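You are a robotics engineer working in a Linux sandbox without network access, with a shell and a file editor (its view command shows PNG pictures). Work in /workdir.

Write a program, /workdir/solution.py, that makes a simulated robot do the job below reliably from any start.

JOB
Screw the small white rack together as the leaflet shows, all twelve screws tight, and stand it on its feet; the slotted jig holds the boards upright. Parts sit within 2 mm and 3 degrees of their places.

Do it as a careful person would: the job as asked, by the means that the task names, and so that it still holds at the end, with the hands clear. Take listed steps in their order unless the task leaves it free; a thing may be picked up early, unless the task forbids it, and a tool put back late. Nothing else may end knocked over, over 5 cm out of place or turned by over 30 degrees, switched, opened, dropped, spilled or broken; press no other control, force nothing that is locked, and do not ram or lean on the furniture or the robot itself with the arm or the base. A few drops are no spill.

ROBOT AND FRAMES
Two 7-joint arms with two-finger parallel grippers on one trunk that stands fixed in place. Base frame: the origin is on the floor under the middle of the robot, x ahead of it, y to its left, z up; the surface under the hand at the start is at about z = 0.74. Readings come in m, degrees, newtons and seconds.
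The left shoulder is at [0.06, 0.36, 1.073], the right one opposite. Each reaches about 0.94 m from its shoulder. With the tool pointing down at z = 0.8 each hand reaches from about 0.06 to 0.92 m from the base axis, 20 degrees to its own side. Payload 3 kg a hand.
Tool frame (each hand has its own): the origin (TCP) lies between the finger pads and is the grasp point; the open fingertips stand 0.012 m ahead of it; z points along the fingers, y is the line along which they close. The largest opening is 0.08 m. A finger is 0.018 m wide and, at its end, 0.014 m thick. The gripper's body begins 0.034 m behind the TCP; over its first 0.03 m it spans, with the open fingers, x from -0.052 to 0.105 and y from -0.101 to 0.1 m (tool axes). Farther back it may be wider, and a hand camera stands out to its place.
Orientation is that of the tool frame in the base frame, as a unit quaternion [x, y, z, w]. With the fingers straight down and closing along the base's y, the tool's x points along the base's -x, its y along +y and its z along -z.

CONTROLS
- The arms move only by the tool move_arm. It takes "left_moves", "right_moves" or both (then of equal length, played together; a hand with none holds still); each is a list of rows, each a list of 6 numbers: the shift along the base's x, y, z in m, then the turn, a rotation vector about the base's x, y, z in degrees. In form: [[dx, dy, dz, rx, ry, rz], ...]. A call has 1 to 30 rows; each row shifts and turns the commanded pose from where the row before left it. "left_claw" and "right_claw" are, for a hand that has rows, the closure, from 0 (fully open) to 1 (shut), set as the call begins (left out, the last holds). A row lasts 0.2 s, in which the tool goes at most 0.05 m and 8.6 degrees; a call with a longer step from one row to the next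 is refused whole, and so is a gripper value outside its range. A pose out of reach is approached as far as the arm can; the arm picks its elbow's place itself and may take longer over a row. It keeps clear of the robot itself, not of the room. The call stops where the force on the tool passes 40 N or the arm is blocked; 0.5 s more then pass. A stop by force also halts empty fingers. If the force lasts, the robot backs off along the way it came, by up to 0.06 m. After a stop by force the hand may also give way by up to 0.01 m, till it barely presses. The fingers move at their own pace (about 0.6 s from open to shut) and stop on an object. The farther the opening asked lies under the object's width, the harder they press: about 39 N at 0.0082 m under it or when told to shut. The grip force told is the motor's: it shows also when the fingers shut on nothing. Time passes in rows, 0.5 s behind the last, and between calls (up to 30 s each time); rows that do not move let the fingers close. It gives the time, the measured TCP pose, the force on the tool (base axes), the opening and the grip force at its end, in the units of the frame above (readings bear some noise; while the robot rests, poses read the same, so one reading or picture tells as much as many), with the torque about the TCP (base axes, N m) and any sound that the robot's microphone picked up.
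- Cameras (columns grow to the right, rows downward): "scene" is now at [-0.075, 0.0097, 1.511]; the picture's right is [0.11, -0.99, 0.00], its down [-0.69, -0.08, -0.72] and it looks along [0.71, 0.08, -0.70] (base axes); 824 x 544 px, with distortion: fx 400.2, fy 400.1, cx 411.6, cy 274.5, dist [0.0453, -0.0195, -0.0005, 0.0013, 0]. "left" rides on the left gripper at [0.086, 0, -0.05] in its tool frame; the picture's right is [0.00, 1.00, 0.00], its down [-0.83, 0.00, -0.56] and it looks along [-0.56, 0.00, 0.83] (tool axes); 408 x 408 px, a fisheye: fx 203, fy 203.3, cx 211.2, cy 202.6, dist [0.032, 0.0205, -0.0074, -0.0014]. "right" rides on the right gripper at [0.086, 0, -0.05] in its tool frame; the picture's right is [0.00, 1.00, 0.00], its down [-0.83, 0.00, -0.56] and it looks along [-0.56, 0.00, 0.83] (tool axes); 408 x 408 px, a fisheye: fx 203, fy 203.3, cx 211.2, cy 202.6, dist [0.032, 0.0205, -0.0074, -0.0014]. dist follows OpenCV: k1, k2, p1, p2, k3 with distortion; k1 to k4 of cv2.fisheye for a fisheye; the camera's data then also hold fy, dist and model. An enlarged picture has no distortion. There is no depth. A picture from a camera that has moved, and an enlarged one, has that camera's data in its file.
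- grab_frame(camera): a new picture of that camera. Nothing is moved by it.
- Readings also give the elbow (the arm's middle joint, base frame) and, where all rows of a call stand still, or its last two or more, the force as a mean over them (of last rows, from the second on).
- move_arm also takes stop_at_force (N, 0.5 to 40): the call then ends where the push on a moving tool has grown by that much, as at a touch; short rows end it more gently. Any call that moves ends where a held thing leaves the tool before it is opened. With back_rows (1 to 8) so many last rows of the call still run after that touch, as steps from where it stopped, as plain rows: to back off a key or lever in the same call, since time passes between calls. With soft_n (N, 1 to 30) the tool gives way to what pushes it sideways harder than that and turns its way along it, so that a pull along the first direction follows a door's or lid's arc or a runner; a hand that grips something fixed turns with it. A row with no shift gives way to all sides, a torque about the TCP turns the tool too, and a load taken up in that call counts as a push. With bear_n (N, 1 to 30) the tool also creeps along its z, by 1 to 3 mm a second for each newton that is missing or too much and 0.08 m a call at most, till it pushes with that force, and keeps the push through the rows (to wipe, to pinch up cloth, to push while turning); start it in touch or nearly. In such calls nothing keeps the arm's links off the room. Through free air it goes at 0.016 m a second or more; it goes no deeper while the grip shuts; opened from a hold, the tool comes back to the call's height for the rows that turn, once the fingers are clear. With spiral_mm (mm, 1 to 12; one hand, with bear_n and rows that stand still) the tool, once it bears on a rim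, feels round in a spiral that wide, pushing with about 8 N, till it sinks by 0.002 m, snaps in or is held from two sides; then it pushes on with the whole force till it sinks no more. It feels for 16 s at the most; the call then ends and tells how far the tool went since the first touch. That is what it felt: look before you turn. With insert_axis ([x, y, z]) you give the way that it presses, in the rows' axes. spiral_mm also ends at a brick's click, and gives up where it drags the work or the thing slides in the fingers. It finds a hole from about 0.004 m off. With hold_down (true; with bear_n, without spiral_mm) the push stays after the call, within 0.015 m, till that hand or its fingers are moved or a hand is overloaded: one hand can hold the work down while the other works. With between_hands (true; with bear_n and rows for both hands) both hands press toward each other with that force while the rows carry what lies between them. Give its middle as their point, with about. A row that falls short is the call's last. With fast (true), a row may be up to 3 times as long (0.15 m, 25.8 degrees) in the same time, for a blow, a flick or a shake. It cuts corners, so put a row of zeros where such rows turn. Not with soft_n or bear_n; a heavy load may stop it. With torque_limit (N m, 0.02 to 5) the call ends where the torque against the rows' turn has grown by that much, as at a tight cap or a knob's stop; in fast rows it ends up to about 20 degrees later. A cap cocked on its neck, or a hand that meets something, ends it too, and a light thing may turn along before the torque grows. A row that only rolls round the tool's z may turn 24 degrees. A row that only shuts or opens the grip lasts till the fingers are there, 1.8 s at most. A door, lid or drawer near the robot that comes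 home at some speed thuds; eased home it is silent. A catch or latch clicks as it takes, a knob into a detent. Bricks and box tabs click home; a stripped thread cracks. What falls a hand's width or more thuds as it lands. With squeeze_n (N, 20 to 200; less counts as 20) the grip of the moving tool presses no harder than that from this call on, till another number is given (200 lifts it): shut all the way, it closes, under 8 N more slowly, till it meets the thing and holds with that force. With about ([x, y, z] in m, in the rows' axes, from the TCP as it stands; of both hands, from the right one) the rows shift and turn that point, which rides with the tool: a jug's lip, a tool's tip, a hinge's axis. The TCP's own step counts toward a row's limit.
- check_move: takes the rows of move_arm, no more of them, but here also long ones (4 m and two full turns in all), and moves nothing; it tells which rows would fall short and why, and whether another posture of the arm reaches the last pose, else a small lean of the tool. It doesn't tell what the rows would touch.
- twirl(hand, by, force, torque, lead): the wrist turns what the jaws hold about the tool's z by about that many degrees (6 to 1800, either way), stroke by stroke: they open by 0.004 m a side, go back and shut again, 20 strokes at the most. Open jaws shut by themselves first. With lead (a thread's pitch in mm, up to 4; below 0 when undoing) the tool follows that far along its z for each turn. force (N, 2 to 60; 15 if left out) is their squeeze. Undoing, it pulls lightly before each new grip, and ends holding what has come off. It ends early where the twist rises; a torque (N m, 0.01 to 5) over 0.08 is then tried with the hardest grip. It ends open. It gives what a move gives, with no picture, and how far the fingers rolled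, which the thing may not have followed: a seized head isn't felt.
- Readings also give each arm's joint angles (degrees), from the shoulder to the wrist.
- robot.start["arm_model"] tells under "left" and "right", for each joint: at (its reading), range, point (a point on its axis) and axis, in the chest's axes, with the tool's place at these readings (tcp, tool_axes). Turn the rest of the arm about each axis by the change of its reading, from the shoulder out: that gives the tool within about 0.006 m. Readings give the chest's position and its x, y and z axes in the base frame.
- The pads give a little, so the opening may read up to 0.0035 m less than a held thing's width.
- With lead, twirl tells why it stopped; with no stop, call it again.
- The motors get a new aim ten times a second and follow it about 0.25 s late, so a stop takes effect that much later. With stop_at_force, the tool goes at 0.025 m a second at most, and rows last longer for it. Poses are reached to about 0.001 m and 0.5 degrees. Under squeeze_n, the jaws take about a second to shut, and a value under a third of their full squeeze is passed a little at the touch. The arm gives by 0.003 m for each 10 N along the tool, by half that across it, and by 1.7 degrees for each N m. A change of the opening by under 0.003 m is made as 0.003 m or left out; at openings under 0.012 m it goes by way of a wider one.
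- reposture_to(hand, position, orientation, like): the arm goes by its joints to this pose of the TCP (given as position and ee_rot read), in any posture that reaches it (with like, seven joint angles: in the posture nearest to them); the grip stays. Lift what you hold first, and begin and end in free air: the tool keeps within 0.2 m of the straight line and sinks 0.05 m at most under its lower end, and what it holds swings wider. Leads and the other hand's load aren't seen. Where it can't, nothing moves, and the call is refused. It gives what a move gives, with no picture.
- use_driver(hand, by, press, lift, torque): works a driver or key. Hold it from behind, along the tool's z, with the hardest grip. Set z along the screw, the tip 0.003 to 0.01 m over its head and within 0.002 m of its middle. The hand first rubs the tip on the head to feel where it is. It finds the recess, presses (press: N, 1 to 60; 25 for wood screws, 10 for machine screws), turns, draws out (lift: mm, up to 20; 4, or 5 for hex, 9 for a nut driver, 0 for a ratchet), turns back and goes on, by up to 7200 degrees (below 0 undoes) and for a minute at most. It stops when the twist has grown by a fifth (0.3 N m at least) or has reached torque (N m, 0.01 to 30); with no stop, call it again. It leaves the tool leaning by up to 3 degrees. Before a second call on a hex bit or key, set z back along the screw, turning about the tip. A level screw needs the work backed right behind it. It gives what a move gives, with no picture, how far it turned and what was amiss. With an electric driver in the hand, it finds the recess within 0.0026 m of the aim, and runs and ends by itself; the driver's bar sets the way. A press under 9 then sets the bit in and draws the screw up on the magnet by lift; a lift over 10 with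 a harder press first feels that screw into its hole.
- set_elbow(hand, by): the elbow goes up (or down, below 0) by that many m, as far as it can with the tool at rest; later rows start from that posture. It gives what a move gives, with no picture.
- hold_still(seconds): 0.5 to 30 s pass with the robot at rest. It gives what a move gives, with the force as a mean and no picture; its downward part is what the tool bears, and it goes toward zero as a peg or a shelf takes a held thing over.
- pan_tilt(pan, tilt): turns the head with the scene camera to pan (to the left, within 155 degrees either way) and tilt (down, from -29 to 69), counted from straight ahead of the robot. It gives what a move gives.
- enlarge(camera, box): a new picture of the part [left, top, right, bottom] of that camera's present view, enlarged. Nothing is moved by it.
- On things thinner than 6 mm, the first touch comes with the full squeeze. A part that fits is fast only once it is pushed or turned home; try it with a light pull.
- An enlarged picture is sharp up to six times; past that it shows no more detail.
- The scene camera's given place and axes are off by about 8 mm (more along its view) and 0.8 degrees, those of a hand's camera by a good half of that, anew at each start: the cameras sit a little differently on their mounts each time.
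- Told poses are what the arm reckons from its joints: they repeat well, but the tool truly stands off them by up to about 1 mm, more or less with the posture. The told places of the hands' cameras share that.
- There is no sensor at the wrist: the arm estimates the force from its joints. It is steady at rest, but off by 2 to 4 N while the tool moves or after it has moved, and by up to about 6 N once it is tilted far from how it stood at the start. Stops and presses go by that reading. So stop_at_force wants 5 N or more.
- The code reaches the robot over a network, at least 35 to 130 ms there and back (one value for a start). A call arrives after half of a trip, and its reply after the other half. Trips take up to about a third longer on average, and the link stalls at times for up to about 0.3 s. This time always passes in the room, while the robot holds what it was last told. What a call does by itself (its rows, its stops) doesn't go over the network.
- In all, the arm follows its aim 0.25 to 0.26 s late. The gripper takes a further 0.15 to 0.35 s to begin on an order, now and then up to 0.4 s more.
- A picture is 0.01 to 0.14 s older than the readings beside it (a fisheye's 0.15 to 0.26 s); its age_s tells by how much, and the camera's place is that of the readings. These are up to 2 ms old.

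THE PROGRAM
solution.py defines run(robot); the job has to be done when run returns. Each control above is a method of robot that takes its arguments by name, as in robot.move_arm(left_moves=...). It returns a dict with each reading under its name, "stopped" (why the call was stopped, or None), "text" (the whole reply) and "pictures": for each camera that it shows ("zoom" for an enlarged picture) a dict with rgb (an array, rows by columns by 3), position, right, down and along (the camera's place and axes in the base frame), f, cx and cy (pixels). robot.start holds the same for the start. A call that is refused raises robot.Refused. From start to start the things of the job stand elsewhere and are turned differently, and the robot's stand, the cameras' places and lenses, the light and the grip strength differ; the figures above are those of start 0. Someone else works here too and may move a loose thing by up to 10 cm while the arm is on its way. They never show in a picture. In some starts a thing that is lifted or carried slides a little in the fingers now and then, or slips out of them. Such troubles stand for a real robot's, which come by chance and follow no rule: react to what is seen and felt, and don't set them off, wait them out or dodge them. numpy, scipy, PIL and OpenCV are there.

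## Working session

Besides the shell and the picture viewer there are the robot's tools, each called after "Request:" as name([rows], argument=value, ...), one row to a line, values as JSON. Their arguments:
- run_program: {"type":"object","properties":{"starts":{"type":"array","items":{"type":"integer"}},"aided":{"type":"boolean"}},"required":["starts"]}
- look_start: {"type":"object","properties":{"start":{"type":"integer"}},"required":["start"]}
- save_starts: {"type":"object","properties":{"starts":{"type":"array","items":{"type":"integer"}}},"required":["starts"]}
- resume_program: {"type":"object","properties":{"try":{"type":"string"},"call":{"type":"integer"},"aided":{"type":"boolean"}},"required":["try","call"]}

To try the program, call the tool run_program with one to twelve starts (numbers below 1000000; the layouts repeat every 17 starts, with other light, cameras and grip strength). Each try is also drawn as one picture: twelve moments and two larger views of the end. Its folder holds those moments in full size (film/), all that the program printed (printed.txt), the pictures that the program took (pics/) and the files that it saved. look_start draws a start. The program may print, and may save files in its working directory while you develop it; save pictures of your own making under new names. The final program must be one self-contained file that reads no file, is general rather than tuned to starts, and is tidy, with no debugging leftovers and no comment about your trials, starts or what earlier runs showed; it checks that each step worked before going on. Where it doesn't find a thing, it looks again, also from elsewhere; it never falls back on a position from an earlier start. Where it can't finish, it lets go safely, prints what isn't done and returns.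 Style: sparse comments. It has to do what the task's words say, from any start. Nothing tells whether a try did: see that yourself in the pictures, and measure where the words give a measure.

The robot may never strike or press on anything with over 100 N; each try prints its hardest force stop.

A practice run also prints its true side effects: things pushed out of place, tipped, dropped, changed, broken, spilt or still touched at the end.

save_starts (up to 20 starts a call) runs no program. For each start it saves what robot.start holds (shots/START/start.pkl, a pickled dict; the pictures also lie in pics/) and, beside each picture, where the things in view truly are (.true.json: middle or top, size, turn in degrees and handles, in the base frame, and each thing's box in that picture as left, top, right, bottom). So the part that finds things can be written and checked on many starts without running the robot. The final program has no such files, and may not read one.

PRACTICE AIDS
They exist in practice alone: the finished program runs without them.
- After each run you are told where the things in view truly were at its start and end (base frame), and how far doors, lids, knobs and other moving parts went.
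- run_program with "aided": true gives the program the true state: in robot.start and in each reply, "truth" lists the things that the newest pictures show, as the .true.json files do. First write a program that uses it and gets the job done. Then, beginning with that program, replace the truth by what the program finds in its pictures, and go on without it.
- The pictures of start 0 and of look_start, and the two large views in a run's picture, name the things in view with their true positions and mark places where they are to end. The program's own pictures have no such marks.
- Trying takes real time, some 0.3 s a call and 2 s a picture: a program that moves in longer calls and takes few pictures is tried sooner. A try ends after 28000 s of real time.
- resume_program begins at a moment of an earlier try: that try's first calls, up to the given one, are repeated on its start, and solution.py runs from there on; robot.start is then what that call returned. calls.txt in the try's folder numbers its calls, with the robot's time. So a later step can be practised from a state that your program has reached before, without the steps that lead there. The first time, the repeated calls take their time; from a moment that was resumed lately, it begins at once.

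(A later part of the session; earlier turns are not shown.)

```bash
cd /workdir; cat src/f_bench.py src/h_tool.py
```

```text
# ---------------------------------------------------------------- the bench

def viewpoint(target, yaw, tilt, ahead, distance):
    """The tool pose whose camera has the target `ahead` degrees before the tool's axis."""
    return Pose.holding(CAMERA.p + spin(-Y * ahead) @ Z * distance, target, attitude(yaw, tilt))


class Bench:
    """The robot, what is known of the things, and moves that keep clear of them."""

    def __init__(self, robot):
        self.robot, self.state = robot, robot.start
        self.lens = dict(robot.start['pictures'])
        self.left, self.right = Arm(self, 'left'), Arm(self, 'right')
        self.scene_fix = Pose()
        self.table, self.table_front = 0.74, 0.4
        self.things = []

    def call(self, name, **arguments):
        try:
            reply = getattr(self.robot, name)(**arguments)
        except self.robot.Refused as refusal:
            raise Barred(f'{name} was refused: {refusal}') from None
        if 'left_position' in reply:
            self.state = reply
        return reply

    def enlarge(self, camera, pixels, pad):
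        size = np.array(self.lens[camera]['rgb'].shape[1::-1], float)
        low, high = np.clip(pixels.min(0) - pad, 0, size), np.clip(pixels.max(0) + pad, 0, size)
        half = size / 2 * np.clip(((high - low) / size).max(), 1 / 6, 1)
        middle = np.clip((low + high) / 2, half, size - half)
        box = [int(round(v)) for v in (*(middle - half), *(middle + half))]
        return self.call('enlarge', camera=camera, box=box)['pictures']['zoom']

    def scene(self, points):
        lens = self.lens['scene']
        local = (np.reshape(points, (-1, 3)) - lens['position']) @ np.c_[lens['right'], lens['down'], lens['along']]
        view = View(self.enlarge('scene', np.array([lens['cx'], lens['cy']]) + lens['f'] * local[:, :2] / local[:, 2:], 8))
        view.pose = view.pose @ self.scene_fix
        return view

    def overview(self):
        return [self.scene([(x, y, self.table + 0.04) for x in (0.5, 1.0) for y in span])
                for span in ((-0.1, 0.68), (-0.6, 0.18))]

    def obstacles(self, without=()):
        boxes = Boxes([(self.table_front - 0.01, 1.5), (-0.9, 0.9), (self.table - 0.04, self.table)])
        for thing in self.things:
            if thing not in (*without, self.left.held, self.right.held):
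                boxes += thing.solid
        return boxes

    def other(self, arm):
        return self.left if arm is self.right else self.right

    def room(self, arm, poses, boxes, width=None, start=None, spare=0.0, sway=0.0):
        """The least gap along the poses, from the joints `start` or in easy postures; -1 where the arm can't follow.

        Each pose's gap counts less its `spare`, and that of the arm's links less `sway`."""
        least, last = 1.0, start
        for pose, less in zip(poses, np.broadcast_to(spare, len(poses))):
            joints = arm.links.easy(pose) if start is None else arm.links.nearest(pose, last)
            if joints is None or last is not None and abs(joints - last).max() > 45:
                return -1.0
            last = joints
            least = min(least, (arm.hand(pose, width) + arm.links.boxes(joints).grown(sway)).gap(boxes) - less)
            if least < -0.005:
                break
        return least

    def route(self, arm, start, goal, width=None, margin=0.01, without=()):
        """Poses that lead up, across and down to the goal, as low as is clear; or None."""
        boxes = self.obstacles(without) + self.other(arm).body()
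        ends = [arm.links.easy(pose, 0) for pose in (start, goal)]
        if ends[1] is None:
            return None
        halfway = arm.links.frames((ends[0] + ends[1]) / 2)[-1] if ends[0] is not None else None
        for (roomy, sway), back, z in itertools.product(((0.022, 0.015), (0.022, 0), (margin, 0)), (0, 0.08, 0.16),
                                                        [0, *np.arange(self.table + 0.04, 1.25, 0.025)]):
            up, down = (pose.at_height(max(z, pose.p[2])) for pose in (start, goal))
            if z and z < min(start.p[2], goal.p[2]):
                continue
            way = [up, down]
            if back or halfway is not None and abs(ends[0] - ends[1])[6] > 100:
                R = halfway.R if halfway is not None else goal.R
                way.insert(1, Pose((up.p + down.p) / 2 - X * back, R))
            across = [up] + [pose for a, b in zip(way, way[1:]) for pose in a.toward(b, 0.02, 8)]
            # The arm cuts corners and sways, so the way keeps farther off things than its ends have to.
            far = np.array([min(np.dot(pose.apart(end), [1, 0.001]) for end in (start, goal)) for pose in across])
            spare = np.clip(margin + 0.3 * far, margin, max(roomy, margin))
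            if self.room(arm, across, boxes, width, spare=spare, sway=sway) >= 0:
                return [pose for pose, before in zip(way + [goal], [start] + way) if max(pose.apart(before)) > 1e-4]
        return None

    def swing(self, arm, goal, margin=0.02):
        """Go by the joints, from and to as low above the ends as is clear, for a change of posture."""
        boxes = self.obstacles() + self.other(arm).body()
        for rise, drop in sorted(itertools.product(np.arange(0, 0.25, 0.04), repeat=2), key=sum):
            up, down = arm.aim + Z * rise, goal + Z * drop
            first, last = arm.links.nearest(up, arm.joints), arm.links.easy(down)
            if last is None:
                last = next(iter(arm.links.roomy(down)), None)
            if first is None or last is None:
                continue
            if all((arm.hand(arm.links.frames(joints)[-1]) + arm.links.boxes(joints)).gap(boxes) > margin
                   for joints in np.linspace(first, last, 25)):
                if rise:
                    arm.move(up)
                arm.reposture(down, last)
                return
        raise Barred(f'no clear way for the {arm.side} hand')

    def travel(self, arm, goal, width=None, margin=0.01, without=(), **options):
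        arm.raise_elbow()
        way = None if arm.flipped else self.route(arm, arm.aim, goal, max(arm.width, width or 0), margin, without)
        if way is None:
            self.swing(arm, goal)
        arm.move(*way or [goal], width=width, **options)
        if arm.told.apart(goal)[0] > 0.002:
            arm.aim = arm.told
            arm.move(goal, **options)

    def park(self, arm):
        place = Pose((0.42, 0.52 if arm is self.left else -0.44, 1.06), attitude())
        if arm.aim.apart(place)[0] > 0.01:
            self.travel(arm, place)

    def take_stance(self, arm, target, stance, width=None):
        """Bring the camera to a stance (yaw, tilt, ahead, distance, sideways) toward the target, if it can get there."""
        yaw, tilt, ahead, distance, sideways = stance
        bearing = heading(target - arm.links.shoulder) / 2
        for more in (0, 8, 16):
            pose = viewpoint(target, bearing + yaw, tilt + more, ahead, distance) + level(bearing + 90) * sideways
            if self.room(arm, [pose], self.obstacles() + self.other(arm).body(), OPEN) > 0.02:
                with contextlib.suppress(Barred):
                    self.travel(arm, pose, width, 0.02, rest=2)
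                    return True
        return False

    def survey(self, arm, target, points, stances, width=None):
        views = [arm.look(points) for stance in stances if self.take_stance(arm, target, stance, width)]
        if not views:
            raise Trouble(f'the {arm.side} camera cannot get a view')
        return views

    def touch(self, arm, place, yaw):
        """The height at which the shut fingers meet a firm surface near the place."""
        for tilt in (0, 10, 20):
            R = attitude(yaw, tilt)
            above = Pose(place + Z * (0.012 + reach_down(R)), R)
            if arm.links.easy(above - Z * 0.02) is not None:
                break
        self.travel(arm, above + Z * 0.015, width=0)
        arm.move(above, step=0.008, rest=1)
        if not arm.move(above - Z * 0.024, step=0.003, feel=True, stop_at_force=6):
            raise Trouble('nothing was felt where the frame was seen')
        height = arm.exact().p[2] - reach_down(R)
        arm.move(above + Z * 0.03)
        return height

    def calibrate(self, arm, frame):
        """Find the hand camera's true mount from the holes of a frame and a touch on it; gives the frame's pose."""
        shape = FRAMES[0]
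        first = self.survey(arm, frame.p, frame.p + [(x, y, 0) for x in (-0.15, 0.15) for y in (-0.22, 0.22)],
                            [(0, 10, 15, 0.28, 0)])
        frame = locate(LADDER, first, frame.p, (0.11, 0.11), frame.yaw, 32)[0][0]
        views = self.survey(arm, frame.p, frame(HOLES * [1.15, 1.5, 1]), [
            (0, 10, 20, 0.22, 0), (50, 10, 28, 0.26, 0), (0, 15, 20, 0.24, -0.07), (-50, 10, 28, 0.26, 0),
            (0, 15, 20, 0.24, 0.07), (0, -5, 45, 0.32, 0), (0, 25, -5, 0.32, 0), (0, 38, 5, 0.22, 0)])
        seen = [(view, marks) for view in views if (marks := hole_marks(view, shape, frame, 0.018))]
        if len(seen) < 5:
            raise Trouble('too few views of the frame to calibrate on')
        units = np.array([1e-3] * 3 + [0.1] * 3)

        def errors(change, height):
            for view, _ in seen:
                view.pose = view.tool @ CAMERA.nudged(change[:6] * units)
            moved = frame.nudged(change[6:] * units)
            return np.r_[np.concatenate([misfit(view, marks, moved) for view, marks in seen]) * 1e3,
                         change[:6] * 0.01, change[9:11] * 0.05, [(moved.p[2] - height) * 1e3] * 8 if height else []]

        fit = least_squares(errors, np.zeros(12), loss='soft_l1', f_scale=0.2, args=(None,))
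        if np.percentile(abs(fit.fun), 85) > 0.9:
            raise Trouble('the views of the frame disagree')
        middle = frame.nudged(fit.x[6:] * units).p
        height = self.touch(arm, middle, 0)
        self.note('touch', (height - middle[2]) * 1e3)
        if abs(height - middle[2]) > 0.007:
            raise Trouble('the frame is not where it was')
        fit = least_squares(errors, fit.x, loss='soft_l1', f_scale=0.2, args=(height,))
        arm.mount = CAMERA.nudged(fit.x[:6] * units)
        return frame.nudged(fit.x[6:] * units)

    def calibrate_scene(self, frame):
        """Correct the scene camera's pose by a frame whose true pose is known."""
        view = self.scene(frame(HOLES * 1.6))
        marks = hole_marks(view, FRAMES[0], locate(LADDER, [view], frame.p, (0.04, 0.04), frame.yaw, 8, 1)[0][0], 0.01)
        if marks is None or len(marks[0]) < 8:
            return
        told, units = view.pose, np.array([0.008] * 3 + [0.8] * 3)

        def errors(change):
            view.pose = told.nudged(change * units)
            return np.r_[misfit(view, marks, frame) / 3e-4, change]

        self.scene_fix = self.scene_fix.nudged(least_squares(errors, np.zeros(6), loss='soft_l1', f_scale=3).x * units)

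    def persist(self, step, *arguments, tries=4):
        """Do a step, and after a trouble do it again from where things are."""
        for attempt in range(1, tries + 1):
            try:
                return step(*arguments)
            except Trouble as trouble:
                if attempt == tries:
                    raise Failure(trouble) from None
                self.note(f'{trouble}; trying again')

    def note(self, *words):
        print(f'{self.state["t"]:6.1f}', *words, flush=True)


# ---------------------------------------------------------------- the electric driver

DRIVER_GRIP = Pose((0, 0, 0.198), attitude(0, 35))
PAST_DRIVER = (0, 35, -20, 0.38, 0)


def driver_turn(view, seat, pitch=0.0005):
    """How far the driver is turned from its seat, by the cross on its top and its red way bar; 0 if they don't show."""
    plan = view.plan(grid(seat @ Pose(Z * 0.22), 0.022, pitch))[..., 0]
    spots = np.dstack(np.mgrid[-18:19, -18:19][::-1]) * pitch

    def match(turn):
        near, far = np.sort(abs(spots @ spin(Z * turn)[:2, :2])).transpose(2, 0, 1)
        cross = np.float32(np.clip((0.0012 - near) / pitch, 0, 1) * (far < 0.006))
        return cv2.matchTemplate(-plan, cross, cv2.TM_CCOEFF_NORMED).max()

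    def redness(turn):
        bar = seat.turned(spin(Z * turn)) @ Pose((-0.029, 0, 0.106))
        red, green, blue = view.sample(view.project(grid(bar, 0.005, 0.001))).T
        return np.percentile(red - green - 2 * abs(green - blue), 80)

    square = max(range(-44, 46, 2), key=match)
    if match(square) < 0.65:
        return 0
    return next((turn for turn in square + np.array([0, 90, -90]) if redness(turn) > 0.3), square)


class Toolkeeper(Joiner):
    """Takes the electric driver, aims it and puts it back."""

    def check_holder(self):
        """Measure the holder; gives the driver's seat in it."""
        self.sight(self.right, self.holder, PAST_DRIVER, FLAT)
        self.hand_driver.pose = self.holder.pose
        return self.holder.pose @ Pose(DRIVER_HOLE)

    def grip_driver(self):
        arm, goal = self.right, self.driver.pose @ DRIVER_GRIP
        self.travel(arm, goal - goal.R[:, 2] * 0.06, width=0.066)
        arm.move(goal, step=0.01, stop_at_force=10)
        arm.settle(goal, tries=1)
        arm.take(self.driver, 0.042)

    def leave_driver(self):
        self.right.release(0.066)
        self.right.back_off(-self.right.aim.R[:, 2] * 0.06, step=0.015)

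    def square_driver(self):
        """Turn the driver back where it has spun in its stand; its handle is square, so any two faces serve."""
        arm, driver = self.right, self.driver
        for _ in range(4):
            driver.pose = seat = self.check_holder()
            turn = driver_turn(arm.look(driver.corners(0.02)), seat)
            self.note('driver turn', turn)
            if abs(turn) < 5:
                return
            start = (abs(turn) + 30) % 90 - 30
            driver.pose, end = (seat.turned(spin(Z * np.sign(turn) * angle)) for angle in (start, max(start - abs(turn), -45)))
            self.grip_driver()
            arm.move(arm.carrying(end), turn=5, feel=True, stop_at_force=15)
            self.leave_driver()

    def take_driver(self):
        arm = self.right
        if arm.held is not self.driver:
            self.square_driver()
            self.grip_driver()
        if (rise := self.table + STAND + 0.013 - self.bit()[2]) > 0.002:
            arm.move(arm.aim + Z * rise, step=0.008, stop_at_force=20)

    def return_driver(self):
        arm = self.right
        self.take_driver()
        seat = arm.carrying(self.check_holder())
        self.travel(arm, seat + Z * (STAND + 0.004), margin=0.005, rest=2)
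        arm.settle(seat + Z * (STAND - PLATE + 0.003), arm.grip.p)
        self.note('down', arm.move(seat - Z * 0.004, step=0.004, feel=True, stop_at_force=8), (arm.told.p - seat.p) * 1e3, arm.force)
        if arm.told.p[2] > seat.p[2] + 0.01:
            arm.move(rest=3, bear_n=7, spiral_mm=4, **DOWN)
            self.note('spiral', (arm.told.p - seat.p) * 1e3)
        if arm.told.p[2] > seat.p[2] + 0.01:
            arm.back_off(Z * (seat.p[2] + STAND + 0.01 - arm.told.p[2]), step=0.008)
            raise Trouble('the driver does not go into its stand')
        self.leave_driver()

    def bit(self):
        return self.right.told(self.right.grip.p)

    def aim_bit(self, place):
        arm = self.right
        arm.settle(Pose.holding(arm.grip.p, place, arm.aim.R), arm.grip.p)

    def upright_over(self, place, height, clear):
        """The tool pose that holds the upright thing with its origin so high over a place, turned to be in reach."""
        arm, boxes = self.right, self.obstacles() + self.left.body()
        bearing = heading(place - arm.links.shoulder)
        for yaw in bearing + np.array([-15, -5, -25, 5, -35, 15]):
            pose = arm.carrying(Pose.flat(*(place + Z * height), yaw))
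            if (self.room(arm, [pose + level(bearing) * 0.008], Boxes()) > 0
                    and arm.hand(pose - Z * clear, load=False).gap(boxes) > 0.004):
                return pose
        raise Trouble('the place is out of reach')
```

```bash
cd /workdir; cat src/b_arm.py src/e_screws.py
```

```text
# ---------------------------------------------------------------- the arms

JOINT_RANGE = np.array([[-164, 164], [-99, 99], [-164, 164], [38, 174], [-164, 164], [-33, 179], [-209, 119.0]])
UPPER_ARM, FOREARM, WRIST = np.array([[0.0825, 0, 0.316], [-0.0825, 0, 0.384], [-0.088, 0, 0.207]])
FINGERTIP = 0.012
SHUT, OPEN = 0.0015, 0.08
CAMERA = Pose((0.0863, 0, -0.0506), spin(-Y * 34.24) @ spin(Z * 90))
HAND = Boxes([(-0.022, 0.022), (-0.104, 0.104), (-0.07, -0.0355)],
             [(-0.029, 0.029), (-0.104, 0.104), (-0.15, -0.07)],
             [(-0.053, -0.02), (-0.018, 0.018), (-0.084, -0.044)],
             [(0.02, 0.085), (-0.009, 0.009), (-0.1, -0.068)],
             [(-0.046, 0.046), (-0.046, 0.046), (-0.3, -0.11)]
             ) + Boxes([(-0.0135, 0.0135), (-0.0135, 0.0135), (-0.026, -0.004)]).at(CAMERA)
FINGER = Boxes([(-0.009, 0.009), (0, 0.0148), (-0.006, FINGERTIP)],
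               [(-0.01, 0.01), (0, 0.02), (-0.016, -0.006)],
               [(-0.0105, 0.0105), (0, 0.026), (-0.034, -0.016)])


def fingers(width):
    middles = FINGER.c + Y * width / 2
    return Boxes.of(middles, FINGER.R, FINGER.h) + Boxes.of(middles * [1, -1, 1], FINGER.R, FINGER.h)


def reach_down(R):
    """How far the fingers reach below the TCP in this attitude."""
    return -fingers(0).at(Pose(R=R)).corners()[:, 2].min()


def turn_z(angle):
    c, s, zero = np.cos(angle), np.sin(angle), np.zeros_like(angle)
    return np.stack([c, -s, zero, s, c, zero, zero, zero, zero + 1], -1).reshape(np.shape(angle) + (3, 3))


def turn_y(angle):
    c, s, zero = np.cos(angle), np.sin(angle), np.zeros_like(angle)
    return np.stack([c, zero, s, zero, zero + 1, zero, -s, zero, c], -1).reshape(np.shape(angle) + (3, 3))


class Linkage:
    """Kinematics of one arm; sign is +1 for the right one."""

    def __init__(self, sign):
        self.sign = sign
        self.shoulder = np.array([0.06, -0.36 * sign, 1.073])

    def frames(self, joints):
        q, s = np.radians(joints), self.sign
        upper = turn_z(s * q[0]) @ turn_y(q[1]) @ turn_z(s * q[2])
        fore = upper @ turn_y(q[3])
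        last = fore @ turn_z(s * q[4]) @ turn_y(q[5])
        elbow = self.shoulder + upper @ UPPER_ARM
        wrist = elbow + fore @ FOREARM
        return (Pose(wrist, fore), Pose(wrist, fore @ turn_z(s * q[4])), Pose(wrist, last),
                Pose(wrist + last @ WRIST, last @ turn_z(s * q[6])))

    def boxes(self, joints):
        fore, tube, last, _ = self.frames(joints)
        side = sorted(self.sign * np.array([-0.06, 0.125]))
        return (Boxes([(-0.06, 0.15), (-0.08, 0.08), (-0.45, -0.22)]).at(fore)
                + Boxes([(-0.058, 0.058), side, (-0.24, 0.04)], [(-0.04, 0.04), side, (0.04, 0.055)]).at(tube)
                + Boxes([(-0.09, 0.05), (-0.05, 0.05), (-0.05, 0.055)]).at(last))

    def postures(self, pose, margin=4):
        """All joint sets that reach the pose, one for each step of the last joint."""
        s, q7 = self.sign, np.radians(np.arange(-208, 119, 1.0))
        last = pose.R @ turn_z(-s * q7)
        back = np.einsum('nij,ni->nj', last, self.shoulder - pose.p + last @ WRIST)
        a, b = np.linalg.norm(UPPER_ARM), np.linalg.norm(FOREARM)
        cosine = ((back * back).sum(1) - a * a - b * b) / (2 * a * b)
        q4 = np.arccos(np.clip(cosine, -1, 1)) + np.arcsin(UPPER_ARM[0] / a) - np.arcsin(FOREARM[0] / b)
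        seen = -FOREARM - turn_y(-q4) @ UPPER_ARM
        share = seen[:, 2] / np.hypot(back[:, 0], back[:, 2])
        good = (abs(cosine) < 1) & (abs(share) < 1)
        q7, last, back, q4, seen, share = (v[good] for v in (q7, last, back, q4, seen, share))
        found = []
        for branch in (1, -1):
            q6 = np.arctan2(-back[:, 0], back[:, 2]) + branch * np.arccos(share)
            u = np.einsum('nij,nj->ni', turn_y(q6), back)
            q5 = np.arctan2(seen[:, 1], seen[:, 0]) - np.arctan2(u[:, 1], u[:, 0])
            upper = last @ turn_y(-q6) @ turn_z(-q5) @ turn_y(-q4)
            for e in (1, -1):
                found.append(np.c_[s * np.arctan2(e * upper[:, 1, 2], e * upper[:, 0, 2]),
                                   e * np.arccos(np.clip(upper[:, 2, 2], -1, 1)),
                                   s * np.arctan2(e * upper[:, 2, 1], -e * upper[:, 2, 0]), q4, s * q5, q6, q7])
        joints = np.degrees(np.vstack(found))
        joints[:, :6] = wrap(joints[:, :6])
        return joints[((joints > JOINT_RANGE[:, 0] + margin) & (joints < JOINT_RANGE[:, 1] - margin)).all(1)]

    def easy(self, pose, margin=4):
        """The posture with the elbow up and the wrist unflipped, or None."""
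        joints = self.postures(pose, margin)
        # With the upper arm upright, the first joint can stand in for the third.
        twist = np.radians(joints[:, 2])
        upright = (abs(joints[:, 1] * np.sin(twist)) < 0.6) & (abs(joints[:, 1]) < 5)
        joints[upright, :3] = np.c_[wrap(joints[:, 0] + joints[:, 2]), joints[:, 1] * np.cos(twist), 0 * twist][upright]
        joints = joints[(abs(joints[:, 4]) < 75) & (abs(joints[:, 2]) < 50) & (abs(joints[:, 0]) < 75)]
        return joints[(joints[:, 2] ** 2 + 0.1 * joints[:, 4] ** 2).argmin()] if len(joints) else None

    def roomy(self, pose):
        """Postures far from the joints' limits and from a straight wrist, the best first."""
        joints = self.postures(pose)
        slack = np.minimum(joints - JOINT_RANGE[:, 0], JOINT_RANGE[:, 1] - joints)
        cost = ((np.maximum(30 - slack, 0) ** 2).sum(1) + np.maximum(30 - joints[:, 5], 0) ** 2
                + 0.1 * joints[:, 2] ** 2 + 0.05 * joints[:, 0] ** 2)
        return joints[cost.argsort()]

    def nearest(self, pose, start):
        joints = self.postures(pose, 1)
        return joints[((joints - start) ** 2).sum(1).argmin()] if len(joints) else None


class Arm:
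    def __init__(self, bench, side):
        self.bench, self.side = bench, side
        self.links = Linkage(1 if side == 'right' else -1)
        self.mount = CAMERA
        self.held, self.grip, self.held_width, self.taken = None, Pose(), 0.0, Pose()
        self.offset = np.zeros(3)
        self.aim = self.told

    def reading(self, name):
        return self.bench.state[f'{self.side}_{name}']

    @property
    def told(self):
        return Pose(self.offset + self.reading('position'), Rotation.from_quat(self.reading('ee_rot')).as_matrix())

    @property
    def joints(self):
        return np.array(self.reading('joint angles'))

    @property
    def flipped(self):
        return abs(self.joints[4]) > 85 or abs(self.joints[2]) > 60

    @property
    def width(self):
        return self.reading('grip_width')

    @property
    def force(self):
        return np.array(self.reading('ft_force'))

    def hand(self, pose, width=None, load=True):
        load = self.held.shape.solid.at(self.grip) if self.held and load else Boxes()
        return (HAND + fingers(self.width if width is None else width) + load).at(pose)

    def carrying(self, pose):
        """The tool pose that puts the held thing at a pose."""
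        return pose @ self.grip.inverse()

    def check_hold(self):
        """Keep the held thing's pose up to date; one that has slipped out is taken to have dropped straight down."""
        thing = self.held
        if thing:
            thing.pose = self.told @ self.grip
            if self.width < 0.55 * self.held_width:
                self.held, thing.pose = None, Pose(thing.pose.p, self.taken.R).at_height(self.taken.p[2])
                raise Lost(f'the {thing.shape.name} slipped from the {self.side} hand')

    def hold(self, thing, tool):
        self.held, self.grip, self.held_width, self.taken = thing, tool.inverse() @ thing.pose, self.width, thing.pose

    def take(self, thing, width):
        """Shut the fingers on a thing that is so wide."""
        opening = self.width
        for rest in (1, 5):
            self.move(width=0, rest=rest, squeeze_n=200)
            if -0.004 < self.width - width < 0.002:
                return self.hold(thing, self.told)
        missed = Trouble(f'the fingers missed the {thing.shape.name} (opening {self.width * 1000:.1f} mm)')
        self.move(width=opening, rest=5)
        self.back_off(-self.aim.R[:, 2] * 0.05, step=0.012)
        raise missed

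    def release(self, width):
        self.check_hold()
        self.held = None
        self.move(width=width)

    def body(self):
        return self.hand(self.told) + self.links.boxes(self.joints)

    def move(self, *poses, width=None, step=0.045, turn=8.0, rest=0, about=(0, 0, 0), feel=False, **options):
        """Go through the poses. With `feel`, a stop is told instead of raised."""
        path = [self.aim]
        for pose in poses:
            path += path[-1].toward(pose, step, turn, about)
        rows = [[*map(float, b.p - a.p), *map(float, spin_of(b.R @ a.R.T))] for a, b in zip(path, path[1:])]
        rows += [[0.0] * 6] * max(rest, 0 if rows else 1)
        if width is not None:
            options[f'{self.side}_claw'] = float(np.clip(1 - width / OPEN, 0, 1))
        for first in range(0, len(rows), 30):
            stopped = self.bench.call('move_arm', **{f'{self.side}_moves': rows[first:first + 30]}, **options)['stopped']
            self.aim = self.told if stopped or 'bear_n' in options else path[min(first + 30, len(path) - 1)]
            self.check_hold()
            if stopped:
                if feel:
                    return stopped
                raise Bump(stopped)
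        distance, angle = self.aim.apart(self.told)
        if not feel and (distance > 0.012 or angle > 5):
            self.aim = self.told
            raise Bump(f'the {self.side} arm fell short by {distance * 1000:.0f} mm, {angle:.0f} degrees')
        return None

    def settle(self, goal, about=(0, 0, 0), tries=2):
        """Close in on a pose by the steady camera data; the arm goes in steps of 1 mm and half a degree."""
        for _ in range(tries):
            now = self.exact()
            twist = whole_steps(spin_of(goal.R @ now.R.T), 0.5)
            shift = whole_steps(goal(about) - now.turned(spin(twist))(about), 0.001)
            if not twist.any() and not shift.any():
                return
            self.move(self.aim.turned(spin(twist)) + shift, step=0.01, rest=2)

    def back_off(self, shift, **options):
        """Leave a contact, where the commanded pose has run ahead of the tool."""
        self.move(self.aim + shift, feel=True, **options)
        self.aim = self.told

    def raise_elbow(self):
        """A wrist that straightens flips over unless the elbow is up."""
        easy = self.links.easy(self.aim)
        if easy is not None and abs(self.joints - easy)[[2, 4]].min() > 10:
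            before = self.joints
            self.bench.call('set_elbow', hand=self.side, by=0.3)
            self.bench.note('elbow', before, self.joints, easy, (self.told.p - self.aim.p) * 1e3)
            self.check_hold()

    def reposture(self, pose, joints):
        reply = self.bench.call('reposture_to', hand=self.side, position=(pose.p - self.offset).tolist(),
                                orientation=Rotation.from_matrix(pose.R).as_quat().tolist(), like=joints.tolist())
        self.aim = self.told
        self.check_hold()
        if reply['stopped']:
            raise Bump(reply['stopped'])

    def look(self, points, pad=8):
        """An enlarged picture of the hand camera that takes in the points."""
        lens = self.bench.lens[self.side]
        local = (self.told @ self.mount).local(np.reshape(points, (-1, 3)))
        radius = np.hypot(local[:, 0], local[:, 1]) + 1e-9
        angle = np.minimum(np.arctan2(radius, local[:, 2]), 1.2)
        angle *= 1 + sum(k * angle ** (2 * n + 2) for n, k in enumerate(lens['dist']))
        pixels = np.array([lens['cx'], lens['cy']]) + lens['f'] * local[:, :2] * (angle / radius)[:, None]
        view = View(self.bench.enlarge(self.side, pixels, pad), self.mount)
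        self.offset += view.tool.p - self.told.p
        return view

    def exact(self):
        """The tool's pose by the camera's data, which are steadier than the readings."""
        return self.look(self.told(Z * FINGERTIP)).tool


# ---------------------------------------------------------------- seeing screws

TIP = np.array([0, 0, -SCREW_LENGTH])


def screw_at(head, tip):
    return Pose(head, spin_between(Z, np.subtract(head, tip) + 1e-9))


def screw_marks(view, shape, pose, reach, cover=Boxes()):
    """Marks on a screw's silhouette: the rim of the head, both sides of the shank and the tip."""
    eye = unit(pose.local(view.pose.p))
    side = unit(np.cross(Z, eye) + 1e-9)
    far = np.cross(Z, side) * np.sign(eye[2])
    points, outward = [], []
    for angle in np.radians(np.arange(-75, 76, 15)):
        spoke = far * np.cos(angle) + side * np.sin(angle)
        normal = np.cross(eye, np.cross(Z, spoke))
        points.append(spoke * HEAD_RADIUS - Z * 0.0005 * (eye[2] < 0))
        outward.append(normal * np.sign(normal @ (spoke + Z * 0.3)))
    slant = np.sqrt(1 - eye[2] ** 2)
    for depth, sign in itertools.product(np.arange(0.005, 0.026, 0.002), (-1, 1)):
        if depth * slant > HEAD_RADIUS * abs(eye[2]) + 0.001:
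            points.append(side * sign * SHANK_RADIUS - Z * depth)
            outward.append(side * sign)
    if slant > 0.4:
        points += [TIP + Z * 0.0005] * 2
        outward += [eye * eye[2] - Z] * 2
    return trace(view, pose, np.array(points), unit(np.cross(outward, -eye)), reach, cover, dark=True)


def darkness(view, points, pitch):
    plan = view.plan(points).mean(2)
    window = cv2.getStructuringElement(cv2.MORPH_ELLIPSE, (int(0.011 / pitch) | 1,) * 2)
    return np.clip((cv2.morphologyEx(plan, cv2.MORPH_BLACKHAT, window) - 0.15) / 0.5, 0, 1)


def screw_stencil(yaw, pitch):
    """A lying screw from above with its head in the middle, less its surroundings."""
    side = int(0.036 / pitch)
    y, x = np.mgrid[-side:side + 1, -side:side + 1] * pitch
    along, across = np.moveaxis(np.dstack([x, y]) @ spin(Z * yaw)[:2, :2], 2, 0)
    radius = np.interp(along, [-0.0008, 0, 0.001, 0.004, 0.025, SCREW_LENGTH],
                       [-1e-3, HEAD_RADIUS, HEAD_RADIUS, SHANK_RADIUS, SHANK_RADIUS, 0], right=-1e-3)
    body = np.float32(np.clip((radius - abs(across)) / pitch + 0.5, 0, 1) * (1 + (along < 0.004)))
    return (body - 0.7 * cv2.GaussianBlur(body, (0, 0), 0.002 / pitch)) / body.sum()


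def lying_screws(views, centre, half, cover, pitch=0.0008):
    """Likely poses of screws that lie on the level of `centre`, with their scores."""
    points = grid(Pose(centre + Z * 0.0027), np.add(half, 0.036), pitch)
    total, count = np.zeros((2,) + points.shape[:2], np.float32)
    for view in views:
        hidden = cover.hide(view.pose.p, points[::3, ::3].reshape(-1, 3)).reshape(points[::3, ::3].shape[:2])
        seen = view.sees(points, 4) & ~np.kron(hidden, np.ones((3, 3), bool))[:len(points), :points.shape[1]]
        total += darkness(view, points, pitch) * seen
        count += seen
    yaws = np.arange(0, 360, 7.5)
    scores = np.array([cv2.matchTemplate(total / np.maximum(count, 1), screw_stencil(yaw, pitch), cv2.TM_CCORR)
                       for yaw in yaws])
    best = scores.max(0)
    side = (len(points) - len(best)) // 2
    found = []
    for row, column in zip(*np.nonzero((best > 0.25) & (best >= cv2.dilate(best, np.ones((7, 7)))))):
        head, way = points[row + side, column + side], level(yaws[scores[:, row, column].argmax()])
        found.append((screw_at(head + Z * 0.001, head + way * SCREW_LENGTH - Z * 0.002), best[row, column]))
    return found


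def likeness(views, pose, cover=Boxes(), unseen=0.0, rim=2, crown=2):
    """How much darker than their surroundings the parts of a screw at this pose are, from 0 to 1.

    Hidden parts count as `unseen`; `rim` and `crown` are the weights of the head's sides and of its top."""
    total, count = np.zeros((2, 10))
    for view in views:
        eye = unit(pose.local(view.pose.p))
        side, slant = unit(np.cross(Z, eye) + 1e-9), max(np.sqrt(1 - eye[2] ** 2), 0.3)
        pairs = [(sign * side * inner - Z * depth, sign * side * outer - Z * depth) for sign in (-1, 1)
                 for depth, inner, outer in ((0.0007, 0.0027, 0.0055), (0.009, 0, 0.0034), (0.016, 0, 0.0034), (0.024, 0, 0.003))]
        pairs += [(-Z * 0.001, Z * (HEAD_RADIUS * abs(eye[2]) + 0.002) / slant), (TIP + Z * 0.004, TIP - Z * 0.003 / slant)]
        points = pose(np.array(pairs))
        seen = (view.sees(points) & ~cover.hide(view.pose.p, points[:, 0])[:, None]).all(1)
        tones = view.sample(view.project(points)).mean(2)
        total += np.clip((tones[:, 1] - tones[:, 0]) / 0.45, 0, 1) * seen
        count += seen
    weight = np.array([rim, 1, 1, 1, rim, 1, 1, 1, crown, 2])
    return np.where(count > 0, total / np.maximum(count, 1), unseen) @ weight / weight.sum()


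def fit_screw(views, pose, cover=Boxes(), free=FREE[:5], reaches=(0.003, 0.0015, 0.0008), **rating):
    """The pose that fits the views best, with its likeness."""
    near = [view for view in views if view.sees(pose(TIP / 2))]
    fitted = refine(SCREW, near, pose, free, reaches, screw_marks, cover)[0]
    return fitted, likeness(near, fitted, cover, **rating) * (fitted.apart(pose)[0] < 0.012)


def overlap(screw, other):
    """The share of a screw's length that runs inside another."""
    distances = np.linalg.norm(screw(np.linspace(0, TIP, 11))[:, None] - other(np.linspace(0, TIP, 31)), axis=2)
    return (distances.min(1) < 0.003).mean()


def head_shows(views, head, cover=Boxes()):
    """How clearly the dark head of an upright screw shows at a place, from 0 to 1."""
    spokes = np.array([level(yaw) for yaw in range(0, 360, 20)])
    shares = []
    for view in views:
        if view.sees(head + spokes * 0.007).all() and not cover.hide(view.pose.p, head[None])[0]:
            inner, outer = view.sample(view.project(head + spokes * np.array([0.0022, 0.0065])[:, None, None])).mean(2)
            shares.append((np.median(outer) - inner > 0.35).mean())
    return np.mean(shares) if shares else 0.0
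```

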